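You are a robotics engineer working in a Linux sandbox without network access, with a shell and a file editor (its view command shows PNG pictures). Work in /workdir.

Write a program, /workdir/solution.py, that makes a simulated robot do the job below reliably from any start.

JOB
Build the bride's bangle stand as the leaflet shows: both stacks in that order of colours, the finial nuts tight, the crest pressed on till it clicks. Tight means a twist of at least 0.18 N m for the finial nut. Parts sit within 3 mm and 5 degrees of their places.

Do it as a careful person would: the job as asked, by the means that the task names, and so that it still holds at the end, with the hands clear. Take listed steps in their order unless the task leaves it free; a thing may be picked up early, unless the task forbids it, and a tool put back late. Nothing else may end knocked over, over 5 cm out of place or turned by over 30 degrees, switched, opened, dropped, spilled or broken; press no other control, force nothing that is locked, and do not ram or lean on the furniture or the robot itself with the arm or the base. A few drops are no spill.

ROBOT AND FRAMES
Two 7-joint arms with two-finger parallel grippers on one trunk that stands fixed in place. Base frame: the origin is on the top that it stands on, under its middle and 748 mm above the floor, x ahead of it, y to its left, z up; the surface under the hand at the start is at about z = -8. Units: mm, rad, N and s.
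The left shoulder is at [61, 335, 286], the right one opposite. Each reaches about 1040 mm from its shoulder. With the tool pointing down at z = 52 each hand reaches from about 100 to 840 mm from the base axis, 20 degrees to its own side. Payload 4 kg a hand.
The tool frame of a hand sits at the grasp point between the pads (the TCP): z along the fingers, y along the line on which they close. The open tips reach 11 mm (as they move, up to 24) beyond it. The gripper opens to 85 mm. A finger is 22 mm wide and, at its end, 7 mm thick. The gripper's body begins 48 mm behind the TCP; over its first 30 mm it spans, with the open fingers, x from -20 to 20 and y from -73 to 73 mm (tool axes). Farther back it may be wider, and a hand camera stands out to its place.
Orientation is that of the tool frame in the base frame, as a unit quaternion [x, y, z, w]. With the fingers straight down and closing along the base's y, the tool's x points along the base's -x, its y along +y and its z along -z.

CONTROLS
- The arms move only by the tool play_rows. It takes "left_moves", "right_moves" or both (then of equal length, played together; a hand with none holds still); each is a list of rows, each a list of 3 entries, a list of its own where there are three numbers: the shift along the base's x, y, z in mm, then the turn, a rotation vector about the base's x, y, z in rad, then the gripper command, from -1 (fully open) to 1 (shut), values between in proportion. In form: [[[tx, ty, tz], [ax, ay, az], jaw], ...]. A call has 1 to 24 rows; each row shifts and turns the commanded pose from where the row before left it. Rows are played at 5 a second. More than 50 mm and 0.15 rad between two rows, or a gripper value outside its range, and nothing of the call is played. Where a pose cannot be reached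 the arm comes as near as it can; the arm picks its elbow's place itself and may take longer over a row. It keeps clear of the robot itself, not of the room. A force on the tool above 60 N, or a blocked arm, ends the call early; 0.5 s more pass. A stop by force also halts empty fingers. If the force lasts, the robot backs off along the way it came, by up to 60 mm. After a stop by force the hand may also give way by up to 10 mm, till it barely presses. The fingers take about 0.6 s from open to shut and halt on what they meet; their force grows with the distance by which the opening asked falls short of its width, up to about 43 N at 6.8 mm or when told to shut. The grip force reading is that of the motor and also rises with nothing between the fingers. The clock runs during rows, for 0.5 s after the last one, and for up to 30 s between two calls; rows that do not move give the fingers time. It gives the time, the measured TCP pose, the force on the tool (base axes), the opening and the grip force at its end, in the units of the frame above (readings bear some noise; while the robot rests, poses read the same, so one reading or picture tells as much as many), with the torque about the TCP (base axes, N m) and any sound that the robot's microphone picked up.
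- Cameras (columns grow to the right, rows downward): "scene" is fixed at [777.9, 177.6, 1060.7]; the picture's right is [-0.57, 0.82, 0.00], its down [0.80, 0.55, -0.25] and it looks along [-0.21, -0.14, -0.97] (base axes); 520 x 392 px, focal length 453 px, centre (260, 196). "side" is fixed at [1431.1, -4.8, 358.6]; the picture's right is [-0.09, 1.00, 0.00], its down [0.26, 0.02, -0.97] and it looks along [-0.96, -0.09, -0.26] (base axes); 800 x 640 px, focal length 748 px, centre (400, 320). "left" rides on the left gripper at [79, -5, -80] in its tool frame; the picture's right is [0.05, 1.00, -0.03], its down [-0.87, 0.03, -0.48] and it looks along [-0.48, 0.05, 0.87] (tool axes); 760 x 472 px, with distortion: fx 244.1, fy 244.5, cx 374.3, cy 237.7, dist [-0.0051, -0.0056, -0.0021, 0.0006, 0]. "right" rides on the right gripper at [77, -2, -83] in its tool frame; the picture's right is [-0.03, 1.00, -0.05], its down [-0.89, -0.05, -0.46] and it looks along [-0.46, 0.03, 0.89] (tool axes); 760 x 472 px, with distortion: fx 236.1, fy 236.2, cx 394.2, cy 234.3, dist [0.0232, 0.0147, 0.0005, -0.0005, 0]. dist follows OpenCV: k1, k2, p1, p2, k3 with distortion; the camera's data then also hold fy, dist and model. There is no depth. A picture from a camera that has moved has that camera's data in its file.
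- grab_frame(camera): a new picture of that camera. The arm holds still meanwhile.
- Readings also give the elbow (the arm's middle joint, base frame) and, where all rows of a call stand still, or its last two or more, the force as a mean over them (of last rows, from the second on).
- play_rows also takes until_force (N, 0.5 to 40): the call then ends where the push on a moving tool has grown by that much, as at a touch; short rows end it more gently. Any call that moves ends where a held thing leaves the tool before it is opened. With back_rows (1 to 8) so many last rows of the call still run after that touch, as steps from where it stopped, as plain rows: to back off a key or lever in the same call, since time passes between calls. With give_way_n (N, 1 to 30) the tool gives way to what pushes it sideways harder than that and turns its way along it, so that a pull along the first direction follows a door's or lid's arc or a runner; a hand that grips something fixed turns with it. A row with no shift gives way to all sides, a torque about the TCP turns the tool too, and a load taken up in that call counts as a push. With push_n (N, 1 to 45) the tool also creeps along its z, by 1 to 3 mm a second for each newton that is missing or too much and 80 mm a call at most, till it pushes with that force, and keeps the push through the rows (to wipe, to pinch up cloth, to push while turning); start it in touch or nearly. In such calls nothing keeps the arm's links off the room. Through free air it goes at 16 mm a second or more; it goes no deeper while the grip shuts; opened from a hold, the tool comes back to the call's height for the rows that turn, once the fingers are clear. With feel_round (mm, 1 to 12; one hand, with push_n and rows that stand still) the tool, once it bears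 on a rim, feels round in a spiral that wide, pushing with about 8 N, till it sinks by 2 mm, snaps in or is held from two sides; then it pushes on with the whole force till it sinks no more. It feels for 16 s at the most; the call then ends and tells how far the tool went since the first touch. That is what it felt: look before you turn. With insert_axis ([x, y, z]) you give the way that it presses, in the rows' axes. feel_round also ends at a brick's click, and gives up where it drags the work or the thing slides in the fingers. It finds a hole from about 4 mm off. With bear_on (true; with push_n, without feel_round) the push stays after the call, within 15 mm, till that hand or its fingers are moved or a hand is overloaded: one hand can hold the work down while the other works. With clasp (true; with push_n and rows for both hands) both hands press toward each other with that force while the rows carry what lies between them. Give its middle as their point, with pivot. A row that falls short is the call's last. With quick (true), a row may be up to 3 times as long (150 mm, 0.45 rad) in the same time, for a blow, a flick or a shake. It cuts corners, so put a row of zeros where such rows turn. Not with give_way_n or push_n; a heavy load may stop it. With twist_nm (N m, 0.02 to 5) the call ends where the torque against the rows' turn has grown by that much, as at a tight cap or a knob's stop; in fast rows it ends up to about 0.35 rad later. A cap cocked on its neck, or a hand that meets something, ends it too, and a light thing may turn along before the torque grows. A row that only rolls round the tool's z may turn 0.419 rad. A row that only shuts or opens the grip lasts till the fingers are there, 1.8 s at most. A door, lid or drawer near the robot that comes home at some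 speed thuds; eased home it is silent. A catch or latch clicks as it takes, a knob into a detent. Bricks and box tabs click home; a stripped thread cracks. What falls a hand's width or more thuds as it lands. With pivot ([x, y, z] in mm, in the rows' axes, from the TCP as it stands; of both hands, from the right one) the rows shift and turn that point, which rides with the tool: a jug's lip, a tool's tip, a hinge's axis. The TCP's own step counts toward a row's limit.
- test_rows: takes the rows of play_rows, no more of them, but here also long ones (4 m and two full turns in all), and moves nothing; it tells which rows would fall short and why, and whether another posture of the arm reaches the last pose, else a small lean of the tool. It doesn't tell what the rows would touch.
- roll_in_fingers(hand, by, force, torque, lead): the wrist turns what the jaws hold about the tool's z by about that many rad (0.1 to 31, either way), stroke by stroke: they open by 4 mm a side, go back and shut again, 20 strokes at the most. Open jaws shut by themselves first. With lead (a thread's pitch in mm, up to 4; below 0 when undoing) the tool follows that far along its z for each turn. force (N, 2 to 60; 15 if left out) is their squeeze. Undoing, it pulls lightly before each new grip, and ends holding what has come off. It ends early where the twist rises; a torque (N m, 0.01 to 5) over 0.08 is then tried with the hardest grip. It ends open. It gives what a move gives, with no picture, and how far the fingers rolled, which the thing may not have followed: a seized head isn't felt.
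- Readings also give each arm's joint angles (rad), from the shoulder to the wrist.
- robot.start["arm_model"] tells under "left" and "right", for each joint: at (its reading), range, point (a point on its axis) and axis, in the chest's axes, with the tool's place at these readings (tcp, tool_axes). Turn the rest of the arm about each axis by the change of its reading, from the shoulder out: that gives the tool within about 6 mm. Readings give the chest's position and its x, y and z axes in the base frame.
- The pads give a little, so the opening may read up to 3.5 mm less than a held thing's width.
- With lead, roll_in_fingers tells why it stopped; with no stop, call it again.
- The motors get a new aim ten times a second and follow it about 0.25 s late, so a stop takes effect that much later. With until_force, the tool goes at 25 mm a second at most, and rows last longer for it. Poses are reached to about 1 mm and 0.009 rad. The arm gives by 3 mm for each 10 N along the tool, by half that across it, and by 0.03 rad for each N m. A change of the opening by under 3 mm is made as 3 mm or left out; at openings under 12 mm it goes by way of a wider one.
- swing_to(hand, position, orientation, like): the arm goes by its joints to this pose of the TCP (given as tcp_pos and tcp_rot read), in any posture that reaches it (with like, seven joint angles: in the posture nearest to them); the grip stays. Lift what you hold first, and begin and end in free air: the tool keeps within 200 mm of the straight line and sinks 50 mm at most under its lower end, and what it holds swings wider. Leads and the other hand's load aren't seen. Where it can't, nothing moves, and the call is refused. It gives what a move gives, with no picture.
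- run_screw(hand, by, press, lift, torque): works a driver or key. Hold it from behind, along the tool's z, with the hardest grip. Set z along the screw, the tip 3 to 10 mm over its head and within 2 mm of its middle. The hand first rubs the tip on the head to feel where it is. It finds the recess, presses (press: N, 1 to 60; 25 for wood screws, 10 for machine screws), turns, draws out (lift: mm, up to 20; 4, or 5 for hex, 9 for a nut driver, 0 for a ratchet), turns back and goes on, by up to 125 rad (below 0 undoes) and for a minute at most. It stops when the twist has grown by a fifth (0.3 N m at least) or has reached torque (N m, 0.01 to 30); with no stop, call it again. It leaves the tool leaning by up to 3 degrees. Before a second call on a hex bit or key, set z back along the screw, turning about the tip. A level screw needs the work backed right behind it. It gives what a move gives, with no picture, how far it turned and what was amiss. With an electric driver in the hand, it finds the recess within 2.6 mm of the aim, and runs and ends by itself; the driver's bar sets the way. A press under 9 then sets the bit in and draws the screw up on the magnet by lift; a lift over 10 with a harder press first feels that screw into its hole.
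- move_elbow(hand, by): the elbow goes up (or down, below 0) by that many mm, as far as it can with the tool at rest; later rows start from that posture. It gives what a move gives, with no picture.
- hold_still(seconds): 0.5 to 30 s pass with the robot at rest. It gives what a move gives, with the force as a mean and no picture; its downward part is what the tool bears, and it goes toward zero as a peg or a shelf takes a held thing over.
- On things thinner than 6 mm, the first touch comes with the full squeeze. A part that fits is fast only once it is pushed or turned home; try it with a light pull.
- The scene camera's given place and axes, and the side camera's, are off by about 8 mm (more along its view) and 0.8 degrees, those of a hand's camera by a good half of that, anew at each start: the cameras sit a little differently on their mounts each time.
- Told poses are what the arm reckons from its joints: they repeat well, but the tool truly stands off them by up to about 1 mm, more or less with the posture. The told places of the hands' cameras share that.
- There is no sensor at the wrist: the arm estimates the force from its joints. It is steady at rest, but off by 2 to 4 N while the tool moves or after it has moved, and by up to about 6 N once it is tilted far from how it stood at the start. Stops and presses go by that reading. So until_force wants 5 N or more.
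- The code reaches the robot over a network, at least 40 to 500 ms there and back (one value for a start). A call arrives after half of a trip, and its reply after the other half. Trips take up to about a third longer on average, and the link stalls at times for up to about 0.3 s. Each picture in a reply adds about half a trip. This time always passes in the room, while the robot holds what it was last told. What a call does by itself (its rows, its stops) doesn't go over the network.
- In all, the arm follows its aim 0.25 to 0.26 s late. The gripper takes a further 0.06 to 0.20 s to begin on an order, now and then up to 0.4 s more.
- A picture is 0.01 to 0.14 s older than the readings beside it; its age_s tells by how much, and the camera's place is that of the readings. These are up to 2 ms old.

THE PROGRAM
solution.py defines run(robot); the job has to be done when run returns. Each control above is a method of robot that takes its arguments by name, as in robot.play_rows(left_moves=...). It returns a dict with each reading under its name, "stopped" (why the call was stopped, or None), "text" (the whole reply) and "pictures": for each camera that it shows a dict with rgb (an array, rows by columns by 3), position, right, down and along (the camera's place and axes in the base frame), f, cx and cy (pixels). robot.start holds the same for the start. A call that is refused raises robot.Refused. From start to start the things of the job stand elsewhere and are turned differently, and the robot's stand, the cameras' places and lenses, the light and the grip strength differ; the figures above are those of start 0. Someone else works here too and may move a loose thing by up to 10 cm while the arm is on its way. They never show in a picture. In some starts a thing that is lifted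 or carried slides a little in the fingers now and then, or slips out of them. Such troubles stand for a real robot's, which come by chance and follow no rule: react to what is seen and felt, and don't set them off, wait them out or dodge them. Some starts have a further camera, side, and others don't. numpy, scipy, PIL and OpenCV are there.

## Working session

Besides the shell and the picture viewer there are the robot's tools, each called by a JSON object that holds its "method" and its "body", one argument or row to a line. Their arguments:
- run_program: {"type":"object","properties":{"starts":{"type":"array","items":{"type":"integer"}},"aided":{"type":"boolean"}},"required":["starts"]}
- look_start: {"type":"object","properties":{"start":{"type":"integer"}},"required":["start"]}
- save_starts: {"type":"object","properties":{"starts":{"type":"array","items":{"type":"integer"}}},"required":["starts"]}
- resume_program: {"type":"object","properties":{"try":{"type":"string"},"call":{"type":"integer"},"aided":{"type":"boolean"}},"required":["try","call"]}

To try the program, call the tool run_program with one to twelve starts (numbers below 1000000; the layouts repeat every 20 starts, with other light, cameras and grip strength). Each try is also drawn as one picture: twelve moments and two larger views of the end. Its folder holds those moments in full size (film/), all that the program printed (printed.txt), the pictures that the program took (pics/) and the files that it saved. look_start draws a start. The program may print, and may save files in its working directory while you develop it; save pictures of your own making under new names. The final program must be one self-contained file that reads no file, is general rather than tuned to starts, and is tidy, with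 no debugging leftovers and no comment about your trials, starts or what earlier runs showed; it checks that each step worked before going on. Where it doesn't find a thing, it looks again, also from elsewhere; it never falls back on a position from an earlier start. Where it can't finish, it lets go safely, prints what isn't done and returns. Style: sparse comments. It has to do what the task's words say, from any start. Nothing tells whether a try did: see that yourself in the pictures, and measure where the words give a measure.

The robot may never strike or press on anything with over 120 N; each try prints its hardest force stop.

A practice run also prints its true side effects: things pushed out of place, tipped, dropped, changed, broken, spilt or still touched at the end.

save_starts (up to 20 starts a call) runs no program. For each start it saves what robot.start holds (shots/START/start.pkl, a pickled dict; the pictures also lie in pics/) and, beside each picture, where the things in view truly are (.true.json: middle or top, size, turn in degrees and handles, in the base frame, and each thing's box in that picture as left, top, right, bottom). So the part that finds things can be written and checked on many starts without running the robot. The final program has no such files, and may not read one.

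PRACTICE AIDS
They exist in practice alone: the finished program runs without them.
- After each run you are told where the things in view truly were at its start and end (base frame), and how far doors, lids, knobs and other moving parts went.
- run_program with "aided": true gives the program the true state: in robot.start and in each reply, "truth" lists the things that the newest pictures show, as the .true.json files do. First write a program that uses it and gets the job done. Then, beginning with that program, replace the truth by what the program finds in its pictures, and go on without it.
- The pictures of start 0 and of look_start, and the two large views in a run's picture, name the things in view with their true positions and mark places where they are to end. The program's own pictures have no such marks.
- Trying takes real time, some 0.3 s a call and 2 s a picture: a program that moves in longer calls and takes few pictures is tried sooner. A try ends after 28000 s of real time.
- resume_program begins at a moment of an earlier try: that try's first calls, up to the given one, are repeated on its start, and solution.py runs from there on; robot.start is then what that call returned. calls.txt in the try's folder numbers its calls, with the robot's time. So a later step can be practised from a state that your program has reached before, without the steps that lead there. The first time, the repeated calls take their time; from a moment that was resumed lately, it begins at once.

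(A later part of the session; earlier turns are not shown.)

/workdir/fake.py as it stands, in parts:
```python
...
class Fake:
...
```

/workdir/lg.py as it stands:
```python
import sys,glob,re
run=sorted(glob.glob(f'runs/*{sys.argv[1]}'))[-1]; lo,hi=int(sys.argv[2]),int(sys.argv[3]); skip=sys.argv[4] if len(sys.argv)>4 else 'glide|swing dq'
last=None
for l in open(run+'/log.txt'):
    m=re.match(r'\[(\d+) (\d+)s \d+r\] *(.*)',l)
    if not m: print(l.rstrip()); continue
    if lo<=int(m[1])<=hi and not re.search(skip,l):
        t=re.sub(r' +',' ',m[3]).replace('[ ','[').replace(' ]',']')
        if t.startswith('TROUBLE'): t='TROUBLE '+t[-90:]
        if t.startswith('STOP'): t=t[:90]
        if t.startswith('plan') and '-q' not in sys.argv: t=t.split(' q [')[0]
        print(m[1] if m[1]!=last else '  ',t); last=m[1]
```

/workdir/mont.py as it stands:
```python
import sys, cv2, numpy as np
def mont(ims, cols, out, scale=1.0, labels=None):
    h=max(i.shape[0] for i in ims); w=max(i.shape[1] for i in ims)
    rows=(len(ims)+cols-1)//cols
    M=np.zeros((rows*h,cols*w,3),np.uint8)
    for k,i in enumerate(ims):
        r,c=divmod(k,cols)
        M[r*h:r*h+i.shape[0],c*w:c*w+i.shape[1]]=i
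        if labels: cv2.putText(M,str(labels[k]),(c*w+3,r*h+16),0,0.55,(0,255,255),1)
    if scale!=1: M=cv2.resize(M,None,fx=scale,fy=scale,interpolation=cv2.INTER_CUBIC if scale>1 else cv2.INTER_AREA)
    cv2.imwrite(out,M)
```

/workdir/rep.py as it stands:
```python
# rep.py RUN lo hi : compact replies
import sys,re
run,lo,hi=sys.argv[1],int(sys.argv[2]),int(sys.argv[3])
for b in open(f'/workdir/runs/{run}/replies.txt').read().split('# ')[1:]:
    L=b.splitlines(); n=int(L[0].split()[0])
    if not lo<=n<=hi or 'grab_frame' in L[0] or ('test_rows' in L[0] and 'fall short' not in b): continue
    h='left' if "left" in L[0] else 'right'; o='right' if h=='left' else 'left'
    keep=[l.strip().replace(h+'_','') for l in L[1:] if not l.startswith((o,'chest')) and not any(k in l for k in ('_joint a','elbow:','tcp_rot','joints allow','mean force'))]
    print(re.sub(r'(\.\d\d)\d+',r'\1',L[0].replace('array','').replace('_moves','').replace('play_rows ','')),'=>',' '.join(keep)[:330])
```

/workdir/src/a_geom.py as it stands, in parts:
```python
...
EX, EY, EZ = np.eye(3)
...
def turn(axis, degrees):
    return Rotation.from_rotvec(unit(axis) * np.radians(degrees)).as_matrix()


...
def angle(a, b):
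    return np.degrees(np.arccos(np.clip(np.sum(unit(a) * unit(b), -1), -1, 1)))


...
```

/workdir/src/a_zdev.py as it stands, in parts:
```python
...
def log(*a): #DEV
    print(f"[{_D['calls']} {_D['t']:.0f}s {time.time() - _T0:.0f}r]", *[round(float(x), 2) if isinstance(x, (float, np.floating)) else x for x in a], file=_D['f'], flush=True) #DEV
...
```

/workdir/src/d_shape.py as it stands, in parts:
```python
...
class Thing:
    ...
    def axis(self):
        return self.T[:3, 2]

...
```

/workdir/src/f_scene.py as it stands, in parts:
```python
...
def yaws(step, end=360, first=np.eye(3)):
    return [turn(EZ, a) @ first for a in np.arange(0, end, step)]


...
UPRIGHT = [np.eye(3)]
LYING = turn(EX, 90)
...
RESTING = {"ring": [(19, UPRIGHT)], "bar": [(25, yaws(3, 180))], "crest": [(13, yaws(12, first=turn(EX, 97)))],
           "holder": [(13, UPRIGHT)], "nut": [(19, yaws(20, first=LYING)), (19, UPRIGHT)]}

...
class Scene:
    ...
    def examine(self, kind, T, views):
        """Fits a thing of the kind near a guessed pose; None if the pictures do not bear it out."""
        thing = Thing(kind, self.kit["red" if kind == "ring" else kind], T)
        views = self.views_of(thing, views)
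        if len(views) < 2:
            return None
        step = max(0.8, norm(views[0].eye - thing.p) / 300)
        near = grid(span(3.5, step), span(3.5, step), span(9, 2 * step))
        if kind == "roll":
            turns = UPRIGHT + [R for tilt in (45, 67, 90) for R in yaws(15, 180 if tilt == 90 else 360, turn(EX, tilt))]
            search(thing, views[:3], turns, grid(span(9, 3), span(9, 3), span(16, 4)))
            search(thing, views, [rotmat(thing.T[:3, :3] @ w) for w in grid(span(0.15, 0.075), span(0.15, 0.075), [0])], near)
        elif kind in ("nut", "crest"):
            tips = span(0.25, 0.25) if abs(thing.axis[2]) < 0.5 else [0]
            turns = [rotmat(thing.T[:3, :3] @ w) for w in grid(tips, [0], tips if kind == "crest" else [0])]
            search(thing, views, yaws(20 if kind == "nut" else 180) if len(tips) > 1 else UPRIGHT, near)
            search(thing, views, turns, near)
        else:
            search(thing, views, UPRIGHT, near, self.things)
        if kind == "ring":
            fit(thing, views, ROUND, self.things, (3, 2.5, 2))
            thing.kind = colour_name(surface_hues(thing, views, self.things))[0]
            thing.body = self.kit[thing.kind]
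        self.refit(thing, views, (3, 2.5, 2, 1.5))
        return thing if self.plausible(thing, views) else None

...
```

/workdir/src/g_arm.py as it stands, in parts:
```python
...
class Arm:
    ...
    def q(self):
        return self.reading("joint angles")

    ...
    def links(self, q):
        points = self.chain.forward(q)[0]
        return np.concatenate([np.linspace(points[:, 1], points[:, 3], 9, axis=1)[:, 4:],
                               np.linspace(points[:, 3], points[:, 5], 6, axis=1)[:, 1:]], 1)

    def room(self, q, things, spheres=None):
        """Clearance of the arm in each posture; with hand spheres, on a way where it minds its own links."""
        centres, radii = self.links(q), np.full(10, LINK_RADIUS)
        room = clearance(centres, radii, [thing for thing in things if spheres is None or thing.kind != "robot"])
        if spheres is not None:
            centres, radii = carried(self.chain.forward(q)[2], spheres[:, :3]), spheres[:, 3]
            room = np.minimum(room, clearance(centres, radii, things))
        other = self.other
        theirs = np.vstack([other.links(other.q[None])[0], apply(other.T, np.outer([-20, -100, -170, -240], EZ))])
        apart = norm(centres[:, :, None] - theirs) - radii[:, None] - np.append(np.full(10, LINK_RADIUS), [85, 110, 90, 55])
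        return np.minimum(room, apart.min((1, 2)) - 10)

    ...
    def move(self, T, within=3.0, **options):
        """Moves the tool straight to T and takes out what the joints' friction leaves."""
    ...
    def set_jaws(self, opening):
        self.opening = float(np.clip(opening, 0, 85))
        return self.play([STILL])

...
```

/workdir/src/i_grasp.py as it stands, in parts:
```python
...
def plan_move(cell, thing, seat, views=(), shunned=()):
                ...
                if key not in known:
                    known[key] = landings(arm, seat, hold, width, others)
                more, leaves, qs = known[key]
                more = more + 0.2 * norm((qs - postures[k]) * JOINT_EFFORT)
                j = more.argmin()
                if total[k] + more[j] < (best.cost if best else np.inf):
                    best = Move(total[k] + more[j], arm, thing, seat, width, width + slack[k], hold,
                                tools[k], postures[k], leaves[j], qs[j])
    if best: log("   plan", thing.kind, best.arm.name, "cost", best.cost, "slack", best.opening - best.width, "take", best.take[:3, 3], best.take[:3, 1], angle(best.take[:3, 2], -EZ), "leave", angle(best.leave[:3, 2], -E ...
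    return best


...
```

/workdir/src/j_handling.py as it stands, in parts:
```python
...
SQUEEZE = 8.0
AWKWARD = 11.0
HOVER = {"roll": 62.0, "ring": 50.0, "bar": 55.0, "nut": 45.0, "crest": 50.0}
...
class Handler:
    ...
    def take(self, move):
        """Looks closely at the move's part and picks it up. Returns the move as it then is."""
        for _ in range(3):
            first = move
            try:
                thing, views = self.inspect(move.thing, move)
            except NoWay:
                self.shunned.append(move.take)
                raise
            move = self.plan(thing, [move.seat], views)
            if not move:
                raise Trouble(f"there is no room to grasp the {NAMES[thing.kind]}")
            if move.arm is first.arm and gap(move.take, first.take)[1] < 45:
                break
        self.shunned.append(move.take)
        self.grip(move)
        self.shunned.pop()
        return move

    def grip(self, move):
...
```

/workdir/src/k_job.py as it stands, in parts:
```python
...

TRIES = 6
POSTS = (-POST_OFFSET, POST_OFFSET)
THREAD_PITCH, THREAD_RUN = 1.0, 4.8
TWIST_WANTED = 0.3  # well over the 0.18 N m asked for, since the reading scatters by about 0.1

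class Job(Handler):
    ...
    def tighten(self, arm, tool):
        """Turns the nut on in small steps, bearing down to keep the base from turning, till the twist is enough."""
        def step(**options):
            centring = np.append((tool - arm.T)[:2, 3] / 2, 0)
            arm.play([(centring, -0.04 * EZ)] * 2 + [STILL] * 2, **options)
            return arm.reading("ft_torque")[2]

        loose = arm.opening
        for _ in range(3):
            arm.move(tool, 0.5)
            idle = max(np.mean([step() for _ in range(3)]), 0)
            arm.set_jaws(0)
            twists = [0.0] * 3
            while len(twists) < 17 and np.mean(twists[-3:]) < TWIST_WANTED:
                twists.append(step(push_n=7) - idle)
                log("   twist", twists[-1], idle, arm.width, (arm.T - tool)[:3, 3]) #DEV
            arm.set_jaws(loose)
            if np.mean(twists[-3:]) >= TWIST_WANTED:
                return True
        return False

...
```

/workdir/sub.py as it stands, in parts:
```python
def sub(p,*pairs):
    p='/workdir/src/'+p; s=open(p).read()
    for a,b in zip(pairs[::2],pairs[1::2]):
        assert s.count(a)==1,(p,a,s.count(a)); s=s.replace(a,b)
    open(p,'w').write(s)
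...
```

```bash
cd /workdir && ls runs/007_start22 runs/010_start22; python3 rep.py 007_start22 325 400 | cut -c1-260; python3 lg.py 007_start22 318 400; python3 lg.py 010_start22 318 400 | head -70
```

```text
runs/007_start22:
calls.txt
ck_10_320.pkl
ck_9_318.pkl
film
film.png
log.txt
pics
printed.txt
replies.txt
solution.py
views.pkl

runs/010_start22:
calls.txt
film
film.png
log.txt
pics
printed.txt
replies.txt
solution.py
views.pkl
325 roll_in_fingers {'hand': 'right', 'by': 20, 'force': 15, 'torque': 0.25, 'lead': 1.25}  => t: 547.9 tcp_pos: [448.4, -92.9, 144.8] wrist_force: [-1.4, -0.1, -0.6] ft_torque: [0.05, -0.21, -0.05] width: 37.2 grip_force: 0.0 fingers rolled: 5.812 strokes: 4 
318 == checkpoint 9
319 STOP play_rows stopped in row 7 (right hand): the force on the tool changed by as much as 
   lower [-0.34 -0.7 4.84] [-2.2 0.7 0.7] 24.8
   left 4.84
320 hold nut 0.49 [-0.25 -0.36 -0.15] [-0.01 -0.44 -0.] 0.53 [8.31 -0.27 -6.11] [-0.03 -21.08 -0.01] 
   == checkpoint 10
321 t: 448.6 | right_tcp_pos: [448.8, -92.9, 147.3] | right_tcp_rot: [0.007, 1.0, -0.003, 0.006] | right_wrist_force: [-2.7, 1.7, 1.6] | right_mean force: [-2.58, 1.54, 1.46] | right_ft_torque: [-0.27, -0.27, -0.06] | right_width: 38.1 | right_grip_force: 0.1 | fingers rolled: 14.661 | strokes: 6
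   [-0.04 -1. 1.94]
323 t: 507.9 | right_tcp_pos: [447.7, -92.9, 145.8] | right_tcp_rot: [0.013, 1.0, -0.01, 0.006] | right_wrist_force: [-1.3, 0.7, -1.2] | right_mean force: [-1.41, 0.73, -1.28] | right_ft_torque: [-0.09, -0.09, -0.04] | right_width: 38.1 | right_grip_force: 0.1 | fingers rolled: 12.566 | strokes: 5
   [-1.14 -1. 0.44]
325 STOP roll_in_fingers the twist at the wrist rose to the torque asked for
   t: 547.9 | right_tcp_pos: [448.4, -92.9, 144.8] | right_tcp_rot: [-0.2, 0.98, -0.005, 0.001] | right_wrist_force: [-1.4, -0.1, -0.6] | right_mean force: [-1.69, 0.27, -0.5] | right_ft_torque: [0.05, -0.21, -0.05] | right_width: 37.2 | right_grip_force: 0.0 | fingers rolled: 5.812 | strokes: 4 | stopped: the twist at the wrist rose to the torque asked for
   [-0.44 -1. -0.56]
319 STOP play_rows stopped in row 7 (right hand): the force on the tool changed by as much as 
   lower [-0.15 -0.32 4.21] [-0.7 0.9 1.6] 24.5
   left 4.21
320 hold nut 0.49 [-0.2 0.19 -0.09] [-0.07 -0.48 0.] 0.54 [9.05 0.53 -5.92] [0.03 -22.16 0.01] 
321 right_mean force: [-1.19, 0.64, -0.16] | right_ft_torque: [-0.01, -0.06, -0.08] | right_width: 37.5 | fingers rolled: 14.835 | strokes: 6
322 [-0.15 -0.62 1.71] [1.17 0.7 1.03 1.75 -0.69 1.1 -3.06] 164.5 0.43
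323 right_mean force: [-0.85, 2.26, -0.15] | right_ft_torque: [-0.28, -0.15, 0.06] | right_width: 37.5 | fingers rolled: 12.566 | strokes: 5
324 [-1.05 0.08 -0.89] [1.19 0.71 1.05 1.76 -0.7 1.09 -3.06] 164.8 0.42
325 STOP roll_in_fingers the twist at the wrist rose to the torque asked for
   right_mean force: [-0.88, 1.96, -0.72] | right_ft_torque: [-0.38, -0.03, -0.05] | right_width: 37.5 | fingers rolled: 5.323 | strokes: 4 | stopped: the twist at the wrist rose to the torque asked for
326 [-1.95 -0.42 -2.19] [0.88 0.55 0.52 1.76 -0.35 0.92 -1.66] 165.0 0.46
328 spin -0.5 -54.3 [-0.15 -0.12 -1.99] right_mean force: [-1.69, 1.16, -0.39] | right_ft_torque: [-0.14, -0.16, 0.0] | right_width: 37.5 165.1 0.5
331 spin 0.07 -58.0 [-0.05 0.38 -2.09] right_mean force: [-1.31, -1.02, -0.37] | right_ft_torque: [0.03, -0.12, 0.12] | right_width: 23.9 164.3 0.5
333 spin 0.07 -61.8 [-0.05 0.28 -2.09] right_mean force: [-2.55, 1.83, 0.38] | right_ft_torque: [0.14, 0.1, 0.21] | right_width: 23.9 164.3 0.51
335 spin 0.07 -65.6 [-0.05 0.28 -2.09] right_mean force: [-1.97, 3.21, 0.6] | right_ft_torque: [0.01, 0.17, 0.16] | right_width: 23.9 164.2 0.49
337 spin 0.07 -69.6 [0.35 -0.32 -2.09] right_mean force: [-1.63, 3.93, -0.73] | right_ft_torque: [-0.23, 0.01, 0.21] | right_width: 24.5 163.6 0.48
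339 spin 0.07 -73.6 [0.65 -0.42 -2.19] right_mean force: [-1.19, 2.47, -0.1] | right_ft_torque: [-0.3, -0.23, 0.1] | right_width: 24.5 163.6 0.47
341 spin 0.07 -77.8 [-0.05 -0.72 -2.19] right_mean force: [0.16, 1.08, 0.32] | right_ft_torque: [-0.23, 0.38, 0.33] | right_width: 24.5 160.0 0.46
344 spin -0.7 -38.1 [0.15 0.38 -1.79] right_mean force: [-0.39, 0.08, -1.21] | right_ft_torque: [0.04, 0.2, 0.08] | right_width: 36.3 159.7 0.51
347 spin 0 -38.2 [-0.25 0.28 -1.89] right_mean force: [-4.91, -2.0, 17.32] | right_ft_torque: [-0.24, 0.32, 0.12] | right_width: 24.8 160.1 0.5
349 spin 0.07 -42.3 [0.15 -0.02 -3.29] right_mean force: [-6.01, -2.46, 16.88] | right_ft_torque: [0.0, 0.24, 0.07] | right_width: 24.5 160.0 0.49
351 spin 0.07 -45.7 [0.55 -0.12 -3.99] right_mean force: [-7.79, -1.16, 17.14] | right_ft_torque: [-0.42, -0.14, 0.22] | right_width: 23.9 159.8 0.5
353 spin 0.07 -49.4 [0.05 0.08 -4.79] right_mean force: [-4.04, -0.44, 17.35] | right_ft_torque: [-0.35, 0.13, 0.39] | right_width: 24.5 159.9 0.49
355 spin 0.07 -53.4 [0.25 -0.42 -5.59] right_mean force: [-3.51, 0.41, 17.64] | right_ft_torque: [-0.33, 0.07, 0.39] | right_width: 24.8 159.7 0.47
357 spin 0.07 -57.8 [0.15 -0.12 -6.49] right_mean force: [-1.27, -1.36, 16.56] | right_ft_torque: [-0.22, 0.22, 0.18] | right_width: 24.8 159.8 0.5
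359 spin 0.07 -61.6 [0.15 -0.02 -6.79] right_mean force: [-2.49, -3.24, 18.71] | right_ft_torque: [-0.08, 0.16, 0.28] | right_width: 24.8 159.6 0.51
361 spin 0.07 -65.6 [0.25 -0.42 -6.69] right_mean force: [-3.74, -0.3, 16.32] | right_ft_torque: [-0.36, -0.02, 0.24] | right_width: 24.8 159.3 0.49
363 spin 0.07 -70.0 [0.15 -0.42 -6.69] right_mean force: [-2.64, -3.66, 17.95] | right_ft_torque: [-0.17, 0.0, 0.39] | right_width: 24.5 159.1 0.48
365 spin 0.07 -74.1 [0.25 -0.62 -6.69] right_mean force: [-4.78, -3.14, 18.51] | right_ft_torque: [-0.22, -0.03, 0.18] | right_width: 24.5 159.1 0.46
367 spin 0.07 -77.9 [0.45 -1.02 -6.69] right_mean force: [-3.84, -4.42, 19.05] | right_ft_torque: [-0.42, -0.1, 0.21] | right_width: 23.9 158.9 0.48
369 spin 0.07 -81.6 [0.75 0.08 -6.49] right_mean force: [-2.04, -4.76, 17.56] | right_ft_torque: [-0.19, 0.22, 0.42] | right_width: 23.9 158.2 0.47
371 spin 0.07 -85.1 [0.55 0.88 -6.49] right_mean force: [-0.7, -6.31, 17.31] | right_ft_torque: [-0.01, 0.35, 0.65] | right_width: 24.5 157.2 0.46
373 spin 0.07 -89.3 [0.35 0.18 -6.49] right_mean force: [-1.82, -2.99, 17.17] | right_ft_torque: [-0.45, 0.05, 0.57] | right_width: 24.8 157.3 0.46
375 spin 0.07 -93.8 [0.15 -0.62 -6.49] right_mean force: [-0.49, -3.33, 17.08] | right_ft_torque: [-0.4, 0.18, 0.4] | right_width: 24.8 157.1 0.45
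377 spin 0.07 -97.9 [-0.15 -0.92 -6.59] right_mean force: [-1.5, -4.75, 18.58] | right_ft_torque: [-0.7, 0.55, 0.37] | right_width: 24.8 157.1 0.47
379 spin 0.07 -102.4 [-0.75 -1.02 -6.59] right_mean force: [-2.42, -7.03, 17.64] | right_ft_torque: [-0.21, 0.21, 0.17] | right_width: 24.8 157.1 0.48
382 spin 0 -102.7 [-0.25 -0.22 -8.09] right_mean force: [-5.7, -5.48, 16.86] | right_ft_torque: [-0.65, -0.27, -0.04] | right_width: 37.2 157.0 0.46
```

```bash
cd /workdir && cat src/b_kin.py; python3 rep.py 012_start42 645 651 | cut -c1-330; python3 lg.py 012_start42 623 651 'plan|seen' ; grep -c . runs/012_start42/calls.txt; sed -n 646,652p runs/012_start42/calls.txt | cut -c1-300
```

```text
# ---------------------------------------------------------------- kinematics

class Chain:
    """Kinematics of one arm; all methods take batches."""

    def __init__(self, model, chest):
        self.limits = np.array(model["range"])
        self.points = apply(chest, model["point"])
        self.axes = unit(np.array(model["axis"]) @ chest[:3, :3].T)
        self.tool = chest @ frame(model["tcp"], *np.array(model["tool_axes"])[[2, 0]])
        points, axes, tool = self.forward(-np.array([model["at"]]))
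        self.points, self.axes, self.tool = points[0], axes[0], tool[0]
        self.signs = np.sign(self.axes[:, 1] + self.axes[:, 2])
        z = self.points[:, 2]
        self.shoulder = np.append(self.points[0, :2], z[1])
        self.lengths = z[3] - z[1], z[5] - z[3], self.tool[2, 3] - z[5]

    def forward(self, q):
        n = len(q)
        R, t = np.tile(np.eye(3), (n, 1, 1)), np.zeros((n, 3))
        points, axes = np.empty((n, 7, 3)), np.empty((n, 7, 3))
        for j in range(7):
            points[:, j], axes[:, j] = R @ self.points[j] + t, R @ self.axes[j]
            R = R @ rotmat(q[:, j, None] * self.axes[j])
            t = points[:, j] - R @ self.points[j]
        T = np.tile(np.eye(4), (n, 1, 1))
        T[:, :3, :3], T[:, :3, 3] = R, t
        return points, axes, T @ self.tool

    def settle(self, q, T, steps=6):
        """The postures near q that put the tool at T."""
        q = np.array(q, float)
        for _ in range(steps):
            points, axes, now = self.forward(q)
            miss = np.concatenate([(T[..., :3, 3] - now[:, :3, 3]) / 300,
                                   rotvec(T[..., :3, :3] @ now[:, :3, :3].swapaxes(1, 2))], 1)
            J = np.concatenate([np.cross(axes, now[:, None, :3, 3] - points) / 300, axes], 2)
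            step = J @ np.linalg.solve(J.swapaxes(1, 2) @ J + 1e-4 * np.eye(6), miss[..., None])
            q += np.clip(step[..., 0], -0.4, 0.4)
        return q

    def postures(self, T, swivels=(0, -20, 20, -40, 40, -60, 60, -80, 80)):
        """Rough postures (poses x choices x 7) over the elbow's swivel and both wrist bends."""
        upper, lower, tool = self.lengths
        n = len(T)
        swivel = np.radians(np.tile(swivels, n))
        T = np.repeat(T, len(swivels), 0)
        wrist = T[:, :3, 3] - tool * T[:, :3, 2] - self.shoulder
        d, u = norm(wrist), unit(wrist)
        q4 = np.arccos(np.clip((d * d - upper ** 2 - lower ** 2) / (2 * upper * lower), -1, 1))
        lean = np.arctan2(lower * np.sin(q4), upper + lower * np.cos(q4))[:, None]
        up = unit(EZ - u * u[:, 2:])
        out = np.cos(swivel)[:, None] * up + np.sin(swivel)[:, None] * np.cross(u, up)
        e = np.cos(lean) * u + np.sin(lean) * out
        q1, q2 = np.arctan2(e[:, 1], e[:, 0]), np.arccos(np.clip(e[:, 2], -1, 1))
        back = np.sum(e[:, :2] * u[:, :2], 1) < 0
        q1, q2 = np.where(back, q1 - np.pi * np.sign(q1), q1), np.where(back, -q2, q2)
        R = Rotation.from_euler("ZY", np.column_stack([q1, q2]))
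        bend = R.inv().apply(np.sin(lean) * u - np.cos(lean) * out)
        q3 = np.arctan2(bend[:, 1], bend[:, 0])
        R = R * Rotation.from_euler("ZY", np.column_stack([q3, q4]))
        W = R.inv().as_matrix() @ T[:, :3, :3] @ self.tool[:3, :3].T
        q = np.column_stack([q1, q2, q3, q4, np.arctan2(W[:, 1, 2], W[:, 0, 2]),
                             np.arccos(np.clip(W[:, 2, 2], -1, 1)), np.arctan2(W[:, 2, 1], -W[:, 2, 0])])
        flipped = q * [1, 1, 1, 1, 1, -1, 1] - np.pi * np.sign(q) * [0, 0, 0, 0, 1, 0, 1]
        return np.concatenate([q.reshape(n, -1, 7), flipped.reshape(n, -1, 7)], 1) * self.signs

    def margin(self, q):
        """Distance (rad) from the nearest joint limit or from the stretched elbow."""
        room = np.minimum(q - self.limits[:, 0], self.limits[:, 1] - q).min(-1)
        return np.minimum(room, q[..., 3] - 0.3)

    def strain(self, q):
        """How awkward a posture is."""
        room = np.minimum(q - self.limits[:, 0], self.limits[:, 1] - q)
        return (6 * np.sum(np.maximum(0.55 - room, 0) ** 2, -1) + 0.25 * q[..., 2] ** 2
                + 4 * np.maximum(0.45 - abs(q[..., 5]), 0) + 3 * np.maximum(0.8 - q[..., 3], 0)
                + 0.05 * q[..., 4] ** 2 + 3 * np.maximum(0.2 - abs(q[..., 1]), 0))


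645 {'right': (1, ([0., 0., 0.]), 0.60)}  => t: 1177.5 tcp_pos: [450.0, -307.4, 22.8] wrist_force: [-3.0, -1.5, 3.9] ft_torque: [-0.38, 0.19, 0.01] width: 24.1 grip_force: 31.9
646 {'right': (4, ([ 0.,  0., 30.]), 0.60)}  => t: 1179.1 tcp_pos: [450.0, -307.7, 52.3] wrist_force: [-3.3, -1.7, 1.8] ft_torque: [-0.34, -0.06, -0.29] width: 24.1 grip_force: 32.0
647 {'right': (6, ([  0.,   0., 220.]), 0.60)}  => t: 1181.3 tcp_pos: [450.0, -307.7, 273.3] wrist_force: [-3.3, -1.4, 2.9] ft_torque: [-0.4, 0.09, -0.19] width: 24.1 grip_force: 31.6
649 {'right': (2, ([ 0.,  0., 20.]), 0.60)}  => t: 1182.9 tcp_pos: [449.6, -307.4, 292.9] wrist_force: [-2.4, -1.0, 1.6] ft_torque: [-0.2, 0.04, -0.23] width: 24.1 grip_force: 31.6
650 {'right': (2, ([ 0.,  0., 20.]), 0.60)}  => t: 1184.4 tcp_pos: [450.1, -307.9, 312.4] wrist_force: [-2.0, -1.8, 1.5] ft_torque: [-0.25, 0.07, -0.14] width: 24.1 grip_force: 31.9
651 {'right': (2, ([ 0.,  0., 20.]), 0.60)}  => t: 1186.0 tcp_pos: [450.1, -308.1, 333.1] wrist_force: [-1.9, -1.7, 1.6] ft_torque: [-0.23, 0.11, -0.04] width: 24.1 grip_force: 32.2
623 sits 0.39 [0.89 -1. -0.38] 1.27
   == checkpoint 16
   == finial nut 2
   no way to a vantage
   no way to a vantage
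625 glide 9 dq [-0.35 0.32 -0.61 -0.03 0.91 -0.3 -0.79] miss [1.94 0.28]
626 TROUBLE f"no clear way for the {self.name} arm") <run_path>.NoWay: no clear way for the right arm 
627 REARRANGE nut
629 glide 11 dq [0.1 -0.06 0.19 -0.02 -0.22 -0.06 0.22] miss [1.31 0.3]
632 glide 8 dq [-0.01 0.02 -0.01 -0.01 0.03 -0. -0.02] miss [1.08 0.62]
634 glide 3 dq [0.02 0.01 0.04 -0.02 -0.04 -0.01 0.05] miss [1.16 0.6]
637 glide 12 dq [-0.15 0.23 -0.29 -0.02 0.91 -0.14 -0.83] miss [0.73 0.14]
640 swing dq [0.01 -0. 0.01 0. -0.01 -0.01 0.01]
644 lower [-0.19 0.41 -0.03] [-2.8 -1.4 3.9] 39.6
645 grip nut 24.63 24.1 31.9 [-0.19 0.21 0.07] [-3. -1.5 3.9]
648 TROUBLE ") from None <run_path>.NoWay: swing_to was refused: it found no way there; nothing moved 
649 TROUBLE f"no clear way for the {self.name} arm") <run_path>.NoWay: no clear way for the right arm 
650 TROUBLE f"no clear way for the {self.name} arm") <run_path>.NoWay: no clear way for the right arm 
651 TROUBLE f"no clear way for the {self.name} arm") <run_path>.NoWay: no clear way for the right arm 
   TROUBLE f"no clear way for the {self.name} arm") <run_path>.NoWay: no clear way for the right arm 
   END 2 136.61 341472
650
646 1179.1 s play_rows
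647 1181.3 s play_rows
648 1182.9 s play_rows
649 1184.4 s play_rows
650 1186.0 s play_rows
```

```bash
cd /workdir && cat sub.py && cat src/c_cam.py | sed -n 1,110p
```

```text
def sub(p,*pairs):
    p='/workdir/src/'+p; s=open(p).read()
    for a,b in zip(pairs[::2],pairs[1::2]):
        assert s.count(a)==1,(p,a,s.count(a)); s=s.replace(a,b)
    open(p,'w').write(s)
def cut(p,a,b,new):
    p='/workdir/src/'+p; s=open(p).read(); assert s.count(a)==1,(a,s.count(a)); i=s.index(a); j=s.index(b,i+1) if b else len(s)
    open(p,'w').write(s[:i]+new+s[j:])
# ---------------------------------------------------------------- cameras

class View:
    """A picture with its camera; mount corrects the told place of the camera."""

    def __init__(self, picture, mount=None, cast=0.0):
        self.cast = cast
        self.rgb = np.ascontiguousarray(picture["rgb"], np.uint8)
        self.told = frame(picture["position"], picture["along"], picture["right"])
        self.f = np.array([picture["f"], picture.get("fy", picture["f"])])
        self.centre = np.array([picture["cx"], picture["cy"]]) - PIXEL_MIDDLE
        self.dist = np.array(picture.get("dist", np.zeros(5)), float)
        self.size = np.array(self.rgb.shape[1::-1])
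        self.open = np.ones(self.rgb.shape[:2], np.uint8)
        self.remount(np.eye(4) if mount is None else mount)

    def remount(self, mount):
        self.T = self.told @ mount
        self.eye = self.T[:3, 3]

    def project(self, points):
        c = (np.asarray(points, float) - self.eye) @ self.T[:3, :3]
        depth = np.maximum(c[..., 2], 1e-3)
        x, y = np.clip(c[..., 0] / depth, -20, 20), np.clip(c[..., 1] / depth, -20, 20)
        k1, k2, p1, p2, k3 = self.dist
        r2 = np.minimum(x * x + y * y, 4.5)
        k = 1 + r2 * (k1 + r2 * (k2 + r2 * k3))
        xy = np.stack([x * k + 2 * p1 * x * y + p2 * (r2 + 2 * x * x),
                       y * k + 2 * p2 * x * y + p1 * (r2 + 2 * y * y)], -1)
        return xy * self.f + self.centre

    def rays(self, pixels):
        xy = (np.asarray(pixels, float).reshape(-1, 1, 2) - self.centre) / self.f
        xy = cv2.undistortPointsIter(xy, np.eye(3), self.dist, None, None, (cv2.TERM_CRITERIA_COUNT, 20, 0))[:, 0]
        return unit(np.column_stack([xy, np.ones(len(xy))])) @ self.T[:3, :3].T

    def on_level(self, pixels, z):
        rays = self.rays(pixels)
        return self.eye + rays * (z - self.eye[2]) / rays[:, 2:]

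    def blot(self, mask, corners):
        """Clears the pixels of the mask that a convex solid covers."""
        depth = (corners - self.eye) @ self.T[:3, 2] - 20
        front, back = depth > 0, depth <= 0
        if front.any():
            share = (depth[front, None] / (depth[front, None] - depth[back]))[..., None]
            cuts = corners[front, None] * (1 - share) + corners[back] * share
            pixels = self.project(np.vstack([corners[front], cuts.reshape(-1, 3)]))
            cv2.fillConvexPoly(mask, cv2.convexHull(np.round(pixels).astype(np.int32)), 0)

    def cover(self, body, T):
        """Marks the pixels that a held body covers."""
        for solid in body.solids:
            for corners in solid.convex_parts():
                self.blot(self.open, apply(T, corners))
        self.open = cv2.erode(self.open, np.ones((5, 5)))

    def hide(self, tool, width):
        """Marks the pixels that the camera's own gripper covers."""
        h, tip = width / 2, tip_reach(width)
        pieces = [(11.3, [(h - 0.3, tip), (h + 7.5, tip), (h - 0.3, tip - 40), (h + 7.5, tip - 40)]),
                  (8.0, [(h + 5, tip - 5), (h + 15, tip - 5), (h + 5, tip - 45), (h + 16, tip - 45)]),
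                  (16.0, [(h, tip - 38), (h + 36, tip - 38), (h / 2 + 56, -90), (30, -90)]),
                  (20.5, [(h + 1, tip - 40), (h + 14, tip - 38), (5, -77), (25, -90)]),
                  (17.0, [(0, -46), (24, -47), (43, -70), (43, -90), (0, -90)])]
        for (x, outline), sign in itertools.product(pieces, (-1, 1)):
            corners = [(side * x, sign * y, z) for y, z in outline for side in (-1, 1)]
            self.blot(self.open, apply(tool, corners))
        self.open = cv2.erode(self.open, np.ones((3, 3)))

    def sample(self, pixels, image=None):
        """Colours at a 2-D array of pixels, and whether each is in plain view."""
        pixels = pixels.astype(np.float32)
        colours = cv2.remap(self.rgb if image is None else image, pixels, None, cv2.INTER_LINEAR,
                            borderMode=cv2.BORDER_REPLICATE)
        return colours, cv2.remap(self.open, pixels, None, cv2.INTER_NEAREST) > 0


PIXEL_MIDDLE = 0.5


def landmarks(view):
    """SIFT features of the view turned to look straight down: rays in camera axes, descriptors."""
    f, half = 300.0, 440
    u, v = np.meshgrid(*[(np.arange(1.5, 2 * half, 4) - half) / f] * 2)
    pixels = cv2.resize(np.float32(view.project(view.eye + np.stack([u, -v, -np.ones_like(u)], -1))), None, fx=4, fy=4)
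    image, seen = view.sample(pixels)
    seen &= norm((pixels - view.centre) / view.f) < 1.5
    mask = cv2.erode(seen.astype(np.uint8), np.ones((13, 13)), borderValue=0)
    left, top, columns, rows = cv2.boundingRect(seen.astype(np.uint8))
    window = np.s_[top:top + rows, left:left + columns]
    sift = cv2.SIFT_create(1200, contrastThreshold=0.02, enable_precise_upscale=True)
    keys, descriptors = sift.detectAndCompute(cv2.cvtColor(image, cv2.COLOR_RGB2GRAY)[window], mask[window])
    if not keys:
        return np.zeros((0, 3)), np.zeros((0, 128), np.float32)
    small = np.array([k.size < 14 for k in keys])
    uv = (np.array([k.pt for k in keys]) + (left, top) - half) / f
    rays = unit(np.column_stack([uv[:, 0], -uv[:, 1], -np.ones(len(uv))]))
    return (rays @ view.T[:3, :3])[small], descriptors[small]


def intersect(eyes, rays, track):
    """For each track, the point nearest to its rays."""
    P = np.eye(3) - rays[:, :, None] * rays[:, None]
    A, b = np.zeros((track.max() + 1, 3, 3)), np.zeros((track.max() + 1, 3, 1))
    np.add.at(A, track, P)
    np.add.at(b, track, P @ eyes[..., None])
    return np.linalg.solve(A + 1e-9 * np.eye(3), b)[..., 0]
```

```bash
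cd /workdir && cat src/e_fit.py; cat dev.py | head -70
```

```text
# ---------------------------------------------------------------- fitting shapes to pictures

def structure(view):
    """Per pixel, the structure tensor (xx, xy, yy) of the log colours, in units of the grain."""
    image = cv2.GaussianBlur(cv2.log(view.rgb.astype(np.float32) + 25), (0, 0), 0.6)
    gx, gy = cv2.Scharr(image, -1, 1, 0, scale=1 / 32), cv2.Scharr(image, -1, 0, 1, scale=1 / 32)
    tensor = cv2.merge([cv2.transform(product, np.ones((1, 3))) for product in (gx * gx, gx * gy, gy * gy)])
    grain = np.sqrt(np.median(tensor[::3, ::3, ::2].sum(2)[view.open[::3, ::3] > 0]))
    return tensor / np.float32(0.02 + 1.2 * grain) ** 2


gradients = functools.lru_cache(maxsize=10)(structure)


def edge_strength(view, pixels, normals):
    """Contrast across the normals, the share of the gradient that lies along them, and what is in view."""
    t, seen = view.sample(pixels, gradients(view))
    nx, ny = normals[..., 0], normals[..., 1]
    across = np.maximum(t[..., 0] * nx * nx + 2 * t[..., 1] * nx * ny + t[..., 2] * ny * ny, 0)
    return np.sqrt(across), across / (t[..., 0] + t[..., 2] + 1e-6), seen


def edge_evidence(strength, share):
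    return strength ** 2 / (strength ** 2 + 1) * share ** 3


def hidden(points, eye, thing, skip=0.5):
    """Which points the thing hides from the eye."""
    local, eye = apply(inv(thing.T), points), apply(inv(thing.T), eye)
    rays = unit(eye - local) + 1e-9
    covered = np.zeros(len(points), bool)
    for solid in thing.body.solids:
        a, b = (solid.low - local) / rays, (solid.high - local) / rays
        enter = np.maximum(np.minimum(a, b).max(1), skip)
        leave = np.minimum(np.maximum(a, b).min(1), norm(eye - local))
        through = np.flatnonzero((enter < leave) & ~covered)
        t = enter[through]
        while len(through):
            d = solid.distance(local[through] + t[:, None] * rays[through])
            covered[through[d < -0.25]] = True
            t = t + np.maximum(d, 1.0 + 0.04 * (t - enter[through]))
            going = (d >= -0.25) & (t < leave[through])
            through, t = through[going], t[going]
    return covered


def outline(thing, view, others=(), most=220):
    """The thing's edges as the view shows them: points and runs in the thing's frame, shares of the whole."""
    edges = thing.body.edges
    sight = unit(apply(inv(thing.T), view.eye) - edges[:, :3])
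    a, b = np.sum(edges[:, 6:9] * sight, 1), np.sum(edges[:, 9:12] * sight, 1)
    drawn = ((a > 0) != (b > 0)) | ((np.minimum(a, b) > 0.12) & (edges[:, 12] > 0))
    edges = edges[drawn]
    points = apply(thing.T, edges[:, :3])
    run = np.cumsum(norm(np.cross(edges[:, 3:6], sight[drawn])) / norm(points - view.eye))
    chosen = np.unique(np.searchsorted(run, (np.arange(most) + 0.5) * run[-1] / most))
    length = np.maximum(np.diff(run, prepend=0)[chosen], run[-1] / most)
    edges, points = edges[chosen], points[chosen]
    shown = ~hidden(points, view.eye, thing)
    whole = length[shown].sum()
    shown &= view.sample(view.project(points)[None])[1][0]
    for other in others:
        if shown.any():
            shown[shown] = ~hidden(points[shown], view.eye, other, 3.0)
    return edges[shown, :3], unit(edges[shown, 3:6]), length[shown] / max(whole, 1e-6)


def on_picture(view, T, points, runs):
    pixels = view.project(apply(T, points))
    along = unit(view.project(apply(T, points + 0.1 * runs)) - pixels)
    return pixels, along[:, ::-1] * [1, -1]


def in_the_way(thing, views, others):
    """Those of the others that may hide some of the thing."""
    sights = np.concatenate([np.linspace(thing.middle, view.eye, 16) for view in views])
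    return [other for other in others if other is not thing and other.kind not in GROUND
            and other.distance(sights, 0).min() < 0.75 * thing.reach + 5]


def match(thing, views, shifts=np.zeros((1, 3)), others=(), most=90):
    """How well the pictures show the thing's outline (0 to 1) at each shift of its place."""
    total, weight = np.zeros(len(shifts)), 0.25
    for view in views:
        points, runs, lengths = outline(thing, view, others, most)
        if len(points):
            pixels, normals = on_picture(view, thing.T, points, runs)
            slopes = view.project(apply(thing.T, points) + np.eye(3)[:, None]) - pixels
            strength, share, seen = edge_strength(view, pixels + np.tensordot(shifts, slopes, 1), np.float32(normals))
            total += np.where(seen, edge_evidence(strength, share), 0.2) @ lengths
            weight += lengths.sum()
    return total / weight


SIZED = np.eye(7)
FREE, ROUND, SHIFT, LEVEL = SIZED[:6], SIZED[:5], SIZED[:3], SIZED[[0, 1, 2, 5]]


def nudged(T, x):
    return T @ pose(x[:3], rotmat(x[3:6] / 25))


def find_edges(view, pixels, normals, reach):
    """Offset of the likeliest edge along each normal, and how sure it is."""
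    steps = np.arange(-reach - 0.5, reach + 0.6, 0.5)
    strength, share, seen = edge_strength(view, pixels[:, None] + steps[:, None] * normals[:, None], normals[:, None])
    strength = ndimage.gaussian_filter1d(strength, 1.0, axis=1, mode="nearest")
    before, here, after = strength[:, :-2], strength[:, 1:-1], strength[:, 2:]
    evidence = (edge_evidence(strength, share) * seen)[:, 1:-1] * (here > before) * (here >= after)
    best = np.arange(len(pixels)), np.argmax(evidence * here ** 0.15 * np.exp(-0.8 * (steps[1:-1] / reach) ** 2), 1)
    fine = 0.25 * (after - before)[best] / np.maximum((2 * here - before - after)[best], 1e-6)
    return steps[1:-1][best[1]] + np.clip(fine, -0.25, 0.25), evidence[best]


def fit(thing, views, freedom=FREE, others=(), reaches=(4, 3, 2, 1.5, 1.5), stiffness=0.02):
    """Moves the thing till its edges lie on the pictures'. Returns the factor by which it should grow.

    Each row of freedom is a way it may move: shift and turn in its own axes, and growth.
    """
    others = in_the_way(thing, views, others)
    moved, growth = np.zeros(len(freedom)), 1.0
    spring = np.diag(np.broadcast_to(stiffness, len(freedom)))
    for reach in reaches:
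        slopes, offsets, weights = [], [], []
        for view in views:
            points, runs, lengths = outline(thing, view, others)
            if len(points) < 4:
                continue
            points = points * growth
            pixels, normals = on_picture(view, thing.T, points, runs)
            offset, evidence = find_edges(view, pixels, normals, reach)
            tried = np.array([apply(nudged(thing.T, x), points * (1 + x[6] / 50)) for x in 0.1 * freedom])
            slopes.append(10 * np.sum((view.project(tried) - pixels) * normals, -1).T)
            offsets.append(offset)
            weights.append(30 * evidence * lengths)
        if not slopes:
            break
        J, offset, weight = map(np.concatenate, (slopes, offsets, weights))
        x = np.zeros(len(freedom))
        for spread in np.geomspace(0.8 * reach, 0.3 * reach, 6):
            w = weight / (1 + ((offset - J @ x) / spread) ** 2) ** 1.5
            x = np.linalg.solve((J.T * w) @ J + spring, (J.T * w) @ offset - spring @ moved)
        moved += x
        thing.T = nudged(thing.T, x @ freedom)
        growth = 1 + (moved @ freedom)[6] / 50
    thing.quality = match(thing, views, others=others, most=220)[0]
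    return growth


import glob, json, pickle, sys, os, time
import numpy as np, cv2
np.set_printoptions(precision=2,suppress=True,linewidth=200)
from mont import mont
for _f in sorted(glob.glob('/workdir/src/[a-y]_*.py')):
    exec(compile(open(_f).read(),_f,'exec'))
def pic(path):
    d=json.load(open(path[:-4]+'.json')); d['rgb']=cv2.imread(path)[...,::-1]; return d
def start(s): return pickle.load(open(f'/workdir/shots/{s}/start.pkl','rb'))
def truth(s):
    th={}
    for f in glob.glob(f'/workdir/shots/{s%20}/pics/*.true.json'):
        for t in json.load(open(f))['things']: th[(t['name'],tuple(t['centre']))]=t
    return list(th.values())
def bgr(a): return np.ascontiguousarray(np.clip(a,0,255).astype(np.uint8)[...,::-1])
def load_views(run,lo=0,hi=1e9):
    out={}; f=open(f'/workdir/runs/{run}/views.pkl','rb'); recs=[]
    while True:
        try: recs.append(pickle.load(f))
        except EOFError: break
    mounts={r['hand']:r['mount'] for r in recs}; casts={r['hand']:r.get('cast',0) for r in recs}
    files=sorted([f for f in glob.glob(f'/workdir/runs/{run}/pics/*.png') if not os.path.basename(f).startswith('000_') and f.endswith(('left.png','right.png'))],key=lambda f:int(os.path.basename(f).split('_')[0]))
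    for r,f in zip(recs,files):
        if not lo<=r['n']<=hi: continue
        v=View(pic(f),mounts[r['hand']],casts[r['hand']]); v.hide(r['T'],r['width']); v.rec=r; v.n=r['n']; out[r['n']]=v
    return out
def facing(v,p,half,k,gamma=.8,up=EZ):
    F=frame(p,np.array(p)-v.eye,np.cross(np.array(p)-v.eye,up))
    u,w=np.meshgrid(*[np.arange(-half,half,1/k)]*2)
    px=v.project(apply(F,np.stack([u,w,0*u],-1))).astype(np.float32)
    return bgr(255*(cv2.remap(v.rgb,px,None,cv2.INTER_CUBIC)/255)**gamma)
def ortho(v,F,ur,vr,k,step=10,gamma=.7):
    u,w=np.meshgrid(np.arange(*ur,1/k),np.arange(vr[1],vr[0],-1/k))
    im=cv2.remap(v.rgb,v.project(apply(F,np.stack([u,w,0*u],-1))).astype(np.float32),None,cv2.INTER_CUBIC); im=bgr(255*(im/255)**gamma)
    if step:
      for a in range(-500,500,step):
        for b in range(-500,500,step): cv2.circle(im,(int((a-ur[0])*k),int((vr[1]-b)*k)),1,(0,0,255) if a*b==0 else (0,255,0),-1)
    return im
def overlay(v,things,p=None,half=40,size=300,others=(),gamma=.75):
    if p is None: b=things[0].body.bounds; p=apply(things[0].T,(b.low+b.high)/2)
    k=size/2/half; im=facing(v,p,half,k,gamma)[:size,:size].copy(); F=frame(p,np.array(p)-v.eye,np.cross(np.array(p)-v.eye,EZ))
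    for t in things:
        P=apply(inv(F),apply(t.T,outline(t,v,others,400)[0])); d=norm(np.array(p)-v.eye)
        for q in (P[:,:2]*d/(d+P[:,2:])+half)*k: cv2.circle(im,tuple(np.round(q*8).astype(int).tolist()),5,(255,255,0),-1,cv2.LINE_AA,3)
    return im
def draw_plan(plan,things):
    im=bgr(255*(plan.rgb/255)**.8)
    for t in things:
        if t.kind=='table': continue
        for so in t.body.solids: cv2.polylines(im,[cv2.convexHull(np.round(plan.project(apply(t.T,so.corners()))*8).astype(np.int32))],True,(255,255,0),1,cv2.LINE_AA,3)
        if t.kind not in('robot','tray','easel','rest'): cv2.putText(im,t.kind[:2] if t.kind in COLOURS else t.kind,tuple((plan.project(t.middle)+([-8,4] if t.kind in COLOURS else [8,-8])).astype(int).tolist()),0,.4,(255,255,255),1)
    return im
def scene_of(run,f='scene.pkl'): return load_scene(Scene([(60,330),(60,-330)]),pickle.load(open(f'/workdir/runs/{run}/{f}','rb')))
def table_pic(S,V,step=1.2,w=1000,h=470):
    P=Plan(V,S.level+16,*AREA,step,S.of('leaflet','robot')); im=draw_plan(P,S.things)
    x=S.leaflet.T[:2,0]; y=np.array([x[1],-x[0]]); c=P.project(np.mean([t.p for t in S.of('tray')],0))-y*20; w,h=int(w/step),int(h/step)
    return cv2.warpAffine(im,np.column_stack([-x,y,c+x*w/2-y*h/2]),(w,h),flags=cv2.INTER_LINEAR|cv2.WARP_INVERSE_MAP)
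```

```bash
cd /workdir && cat > e1.py <<'EOF'
from sub import *
sub('b_kin.py',
'''Rough postures (poses x choices x 7) over the elbow's swivel and both wrist bends.''','''Rough postures (poses x swivels x 7) over the elbow's swivel.''',
'''        flipped = q * [1, 1, 1, 1, 1, -1, 1] - np.pi * np.sign(q) * [0, 0, 0, 0, 1, 0, 1]
        return np.concatenate([q.reshape(n, -1, 7), flipped.reshape(n, -1, 7)], 1) * self.signs
''','''        return q.reshape(n, -1, 7) * self.signs
''',
'''                + 0.05 * q[..., 4] ** 2 + 3 * np.maximum(0.2 - abs(q[..., 1]), 0))''',
'''                + 0.05 * q[..., 4] ** 2 + 4 * np.maximum(abs(q[..., 4]) - 1.5, 0) + 3 * np.maximum(0.2 - abs(q[..., 1]), 0))''')
sub('g_arm.py',
'''        other = self.other
        theirs =''','''        other = self.other
        if other is self.cell.active:
            return room
        theirs =''',
'''"""Clearance of the arm in each posture; with hand spheres, on a way where it minds its own links."""''',
'''"""Clearance of the arm in each posture; with hand spheres, on a way where it minds its own links.

        The other arm counts only when it is parked, as it will be before this one moves.
        """''')
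sub('f_scene.py',
'''"nut": [(19, yaws(20, first=LYING)), (19, UPRIGHT)]}''','''"nut": [(19, yaws(20, first=LYING)), (19, yaws(20, first=turn(EX, 128))), (19, UPRIGHT)]}''',
'''if abs(thing.axis[2]) < 0.5 else [0]''','''if abs(thing.axis[2]) < 0.8 else [0]''')
sub('i_grasp.py','''    if best: log("   plan", thing.kind, best.arm.name, "cost", best.cost, "slack", best.opening - best.width, "take", best.take[:3, 3], best.take[:3, 1], angle(best.take[:3, 2], -EZ), "leave", angle(best.leave[:3, 2], -EZ), "q", best.take_posture, best.leave_posture) #DEV
''','')
sub('j_handling.py','''        self.shunned.append(move.take)
        self.grip(move)''','''        log("   plan", thing.kind, move.arm.name, "cost", move.cost, "slack", move.opening - move.width, "take", move.take[:3, 3], move.take[:3, 1], angle(move.take[:3, 2], -EZ), "leave", move.leave[:3, 3], angle(move.leave[:3, 2], -EZ), "q", move.take_posture, move.leave_posture) #DEV
        self.shunned.append(move.take)
        self.grip(move)''',
'AWKWARD = 11.0','AWKWARD = 9.0')
sub('k_job.py','TRIES = 6','TRIES = 14',
'TWIST_WANTED = 0.3  # well over the 0.18 N m asked for, since the reading scatters by about 0.1',
'TWIST_WANTED = 0.27  # well over the 0.18 N m asked for, since the reading scatters',
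'''            idle = max(np.mean([step() for _ in range(3)]), 0)
            arm.set_jaws(0)
            twists = [0.0] * 3
            while len(twists) < 17 and np.mean(twists[-3:]) < TWIST_WANTED:''',
'''            idle = np.mean([step() for _ in range(3)] + [0])
            arm.set_jaws(0)
            twists = []
            while len(twists) < 6 or (len(twists) < 14 and np.mean(twists[-2:]) < TWIST_WANTED):''',
'''            if np.mean(twists[-3:]) >= TWIST_WANTED:''','''            if np.mean(twists[-2:]) >= TWIST_WANTED:''')
EOF
python3 e1.py && python3 - <<'EOF'
from fake import *
f=Fake(0); print(f.ch['left'].limits, f.ch['left'].signs, f.ch['left'].lengths)
EOF
free -m
```

```text
[[-3.05  3.05]
 [-2.2   2.2 ]
 [-3.05  3.05]
 [ 0.03  2.53]
 [-3.05  3.05]
 [-2.04  2.04]
 [-3.05  3.05]] [-1.  1.  1.  1.  1.  1.  1.] (np.float64(420.76308190340694), np.float64(314.3583619042039), np.float64(309.5000414004983))
               total        used        free      shared  buff/cache   available
Mem:            3984         348        3440          13         420        3636
Swap:              0           0           0
```

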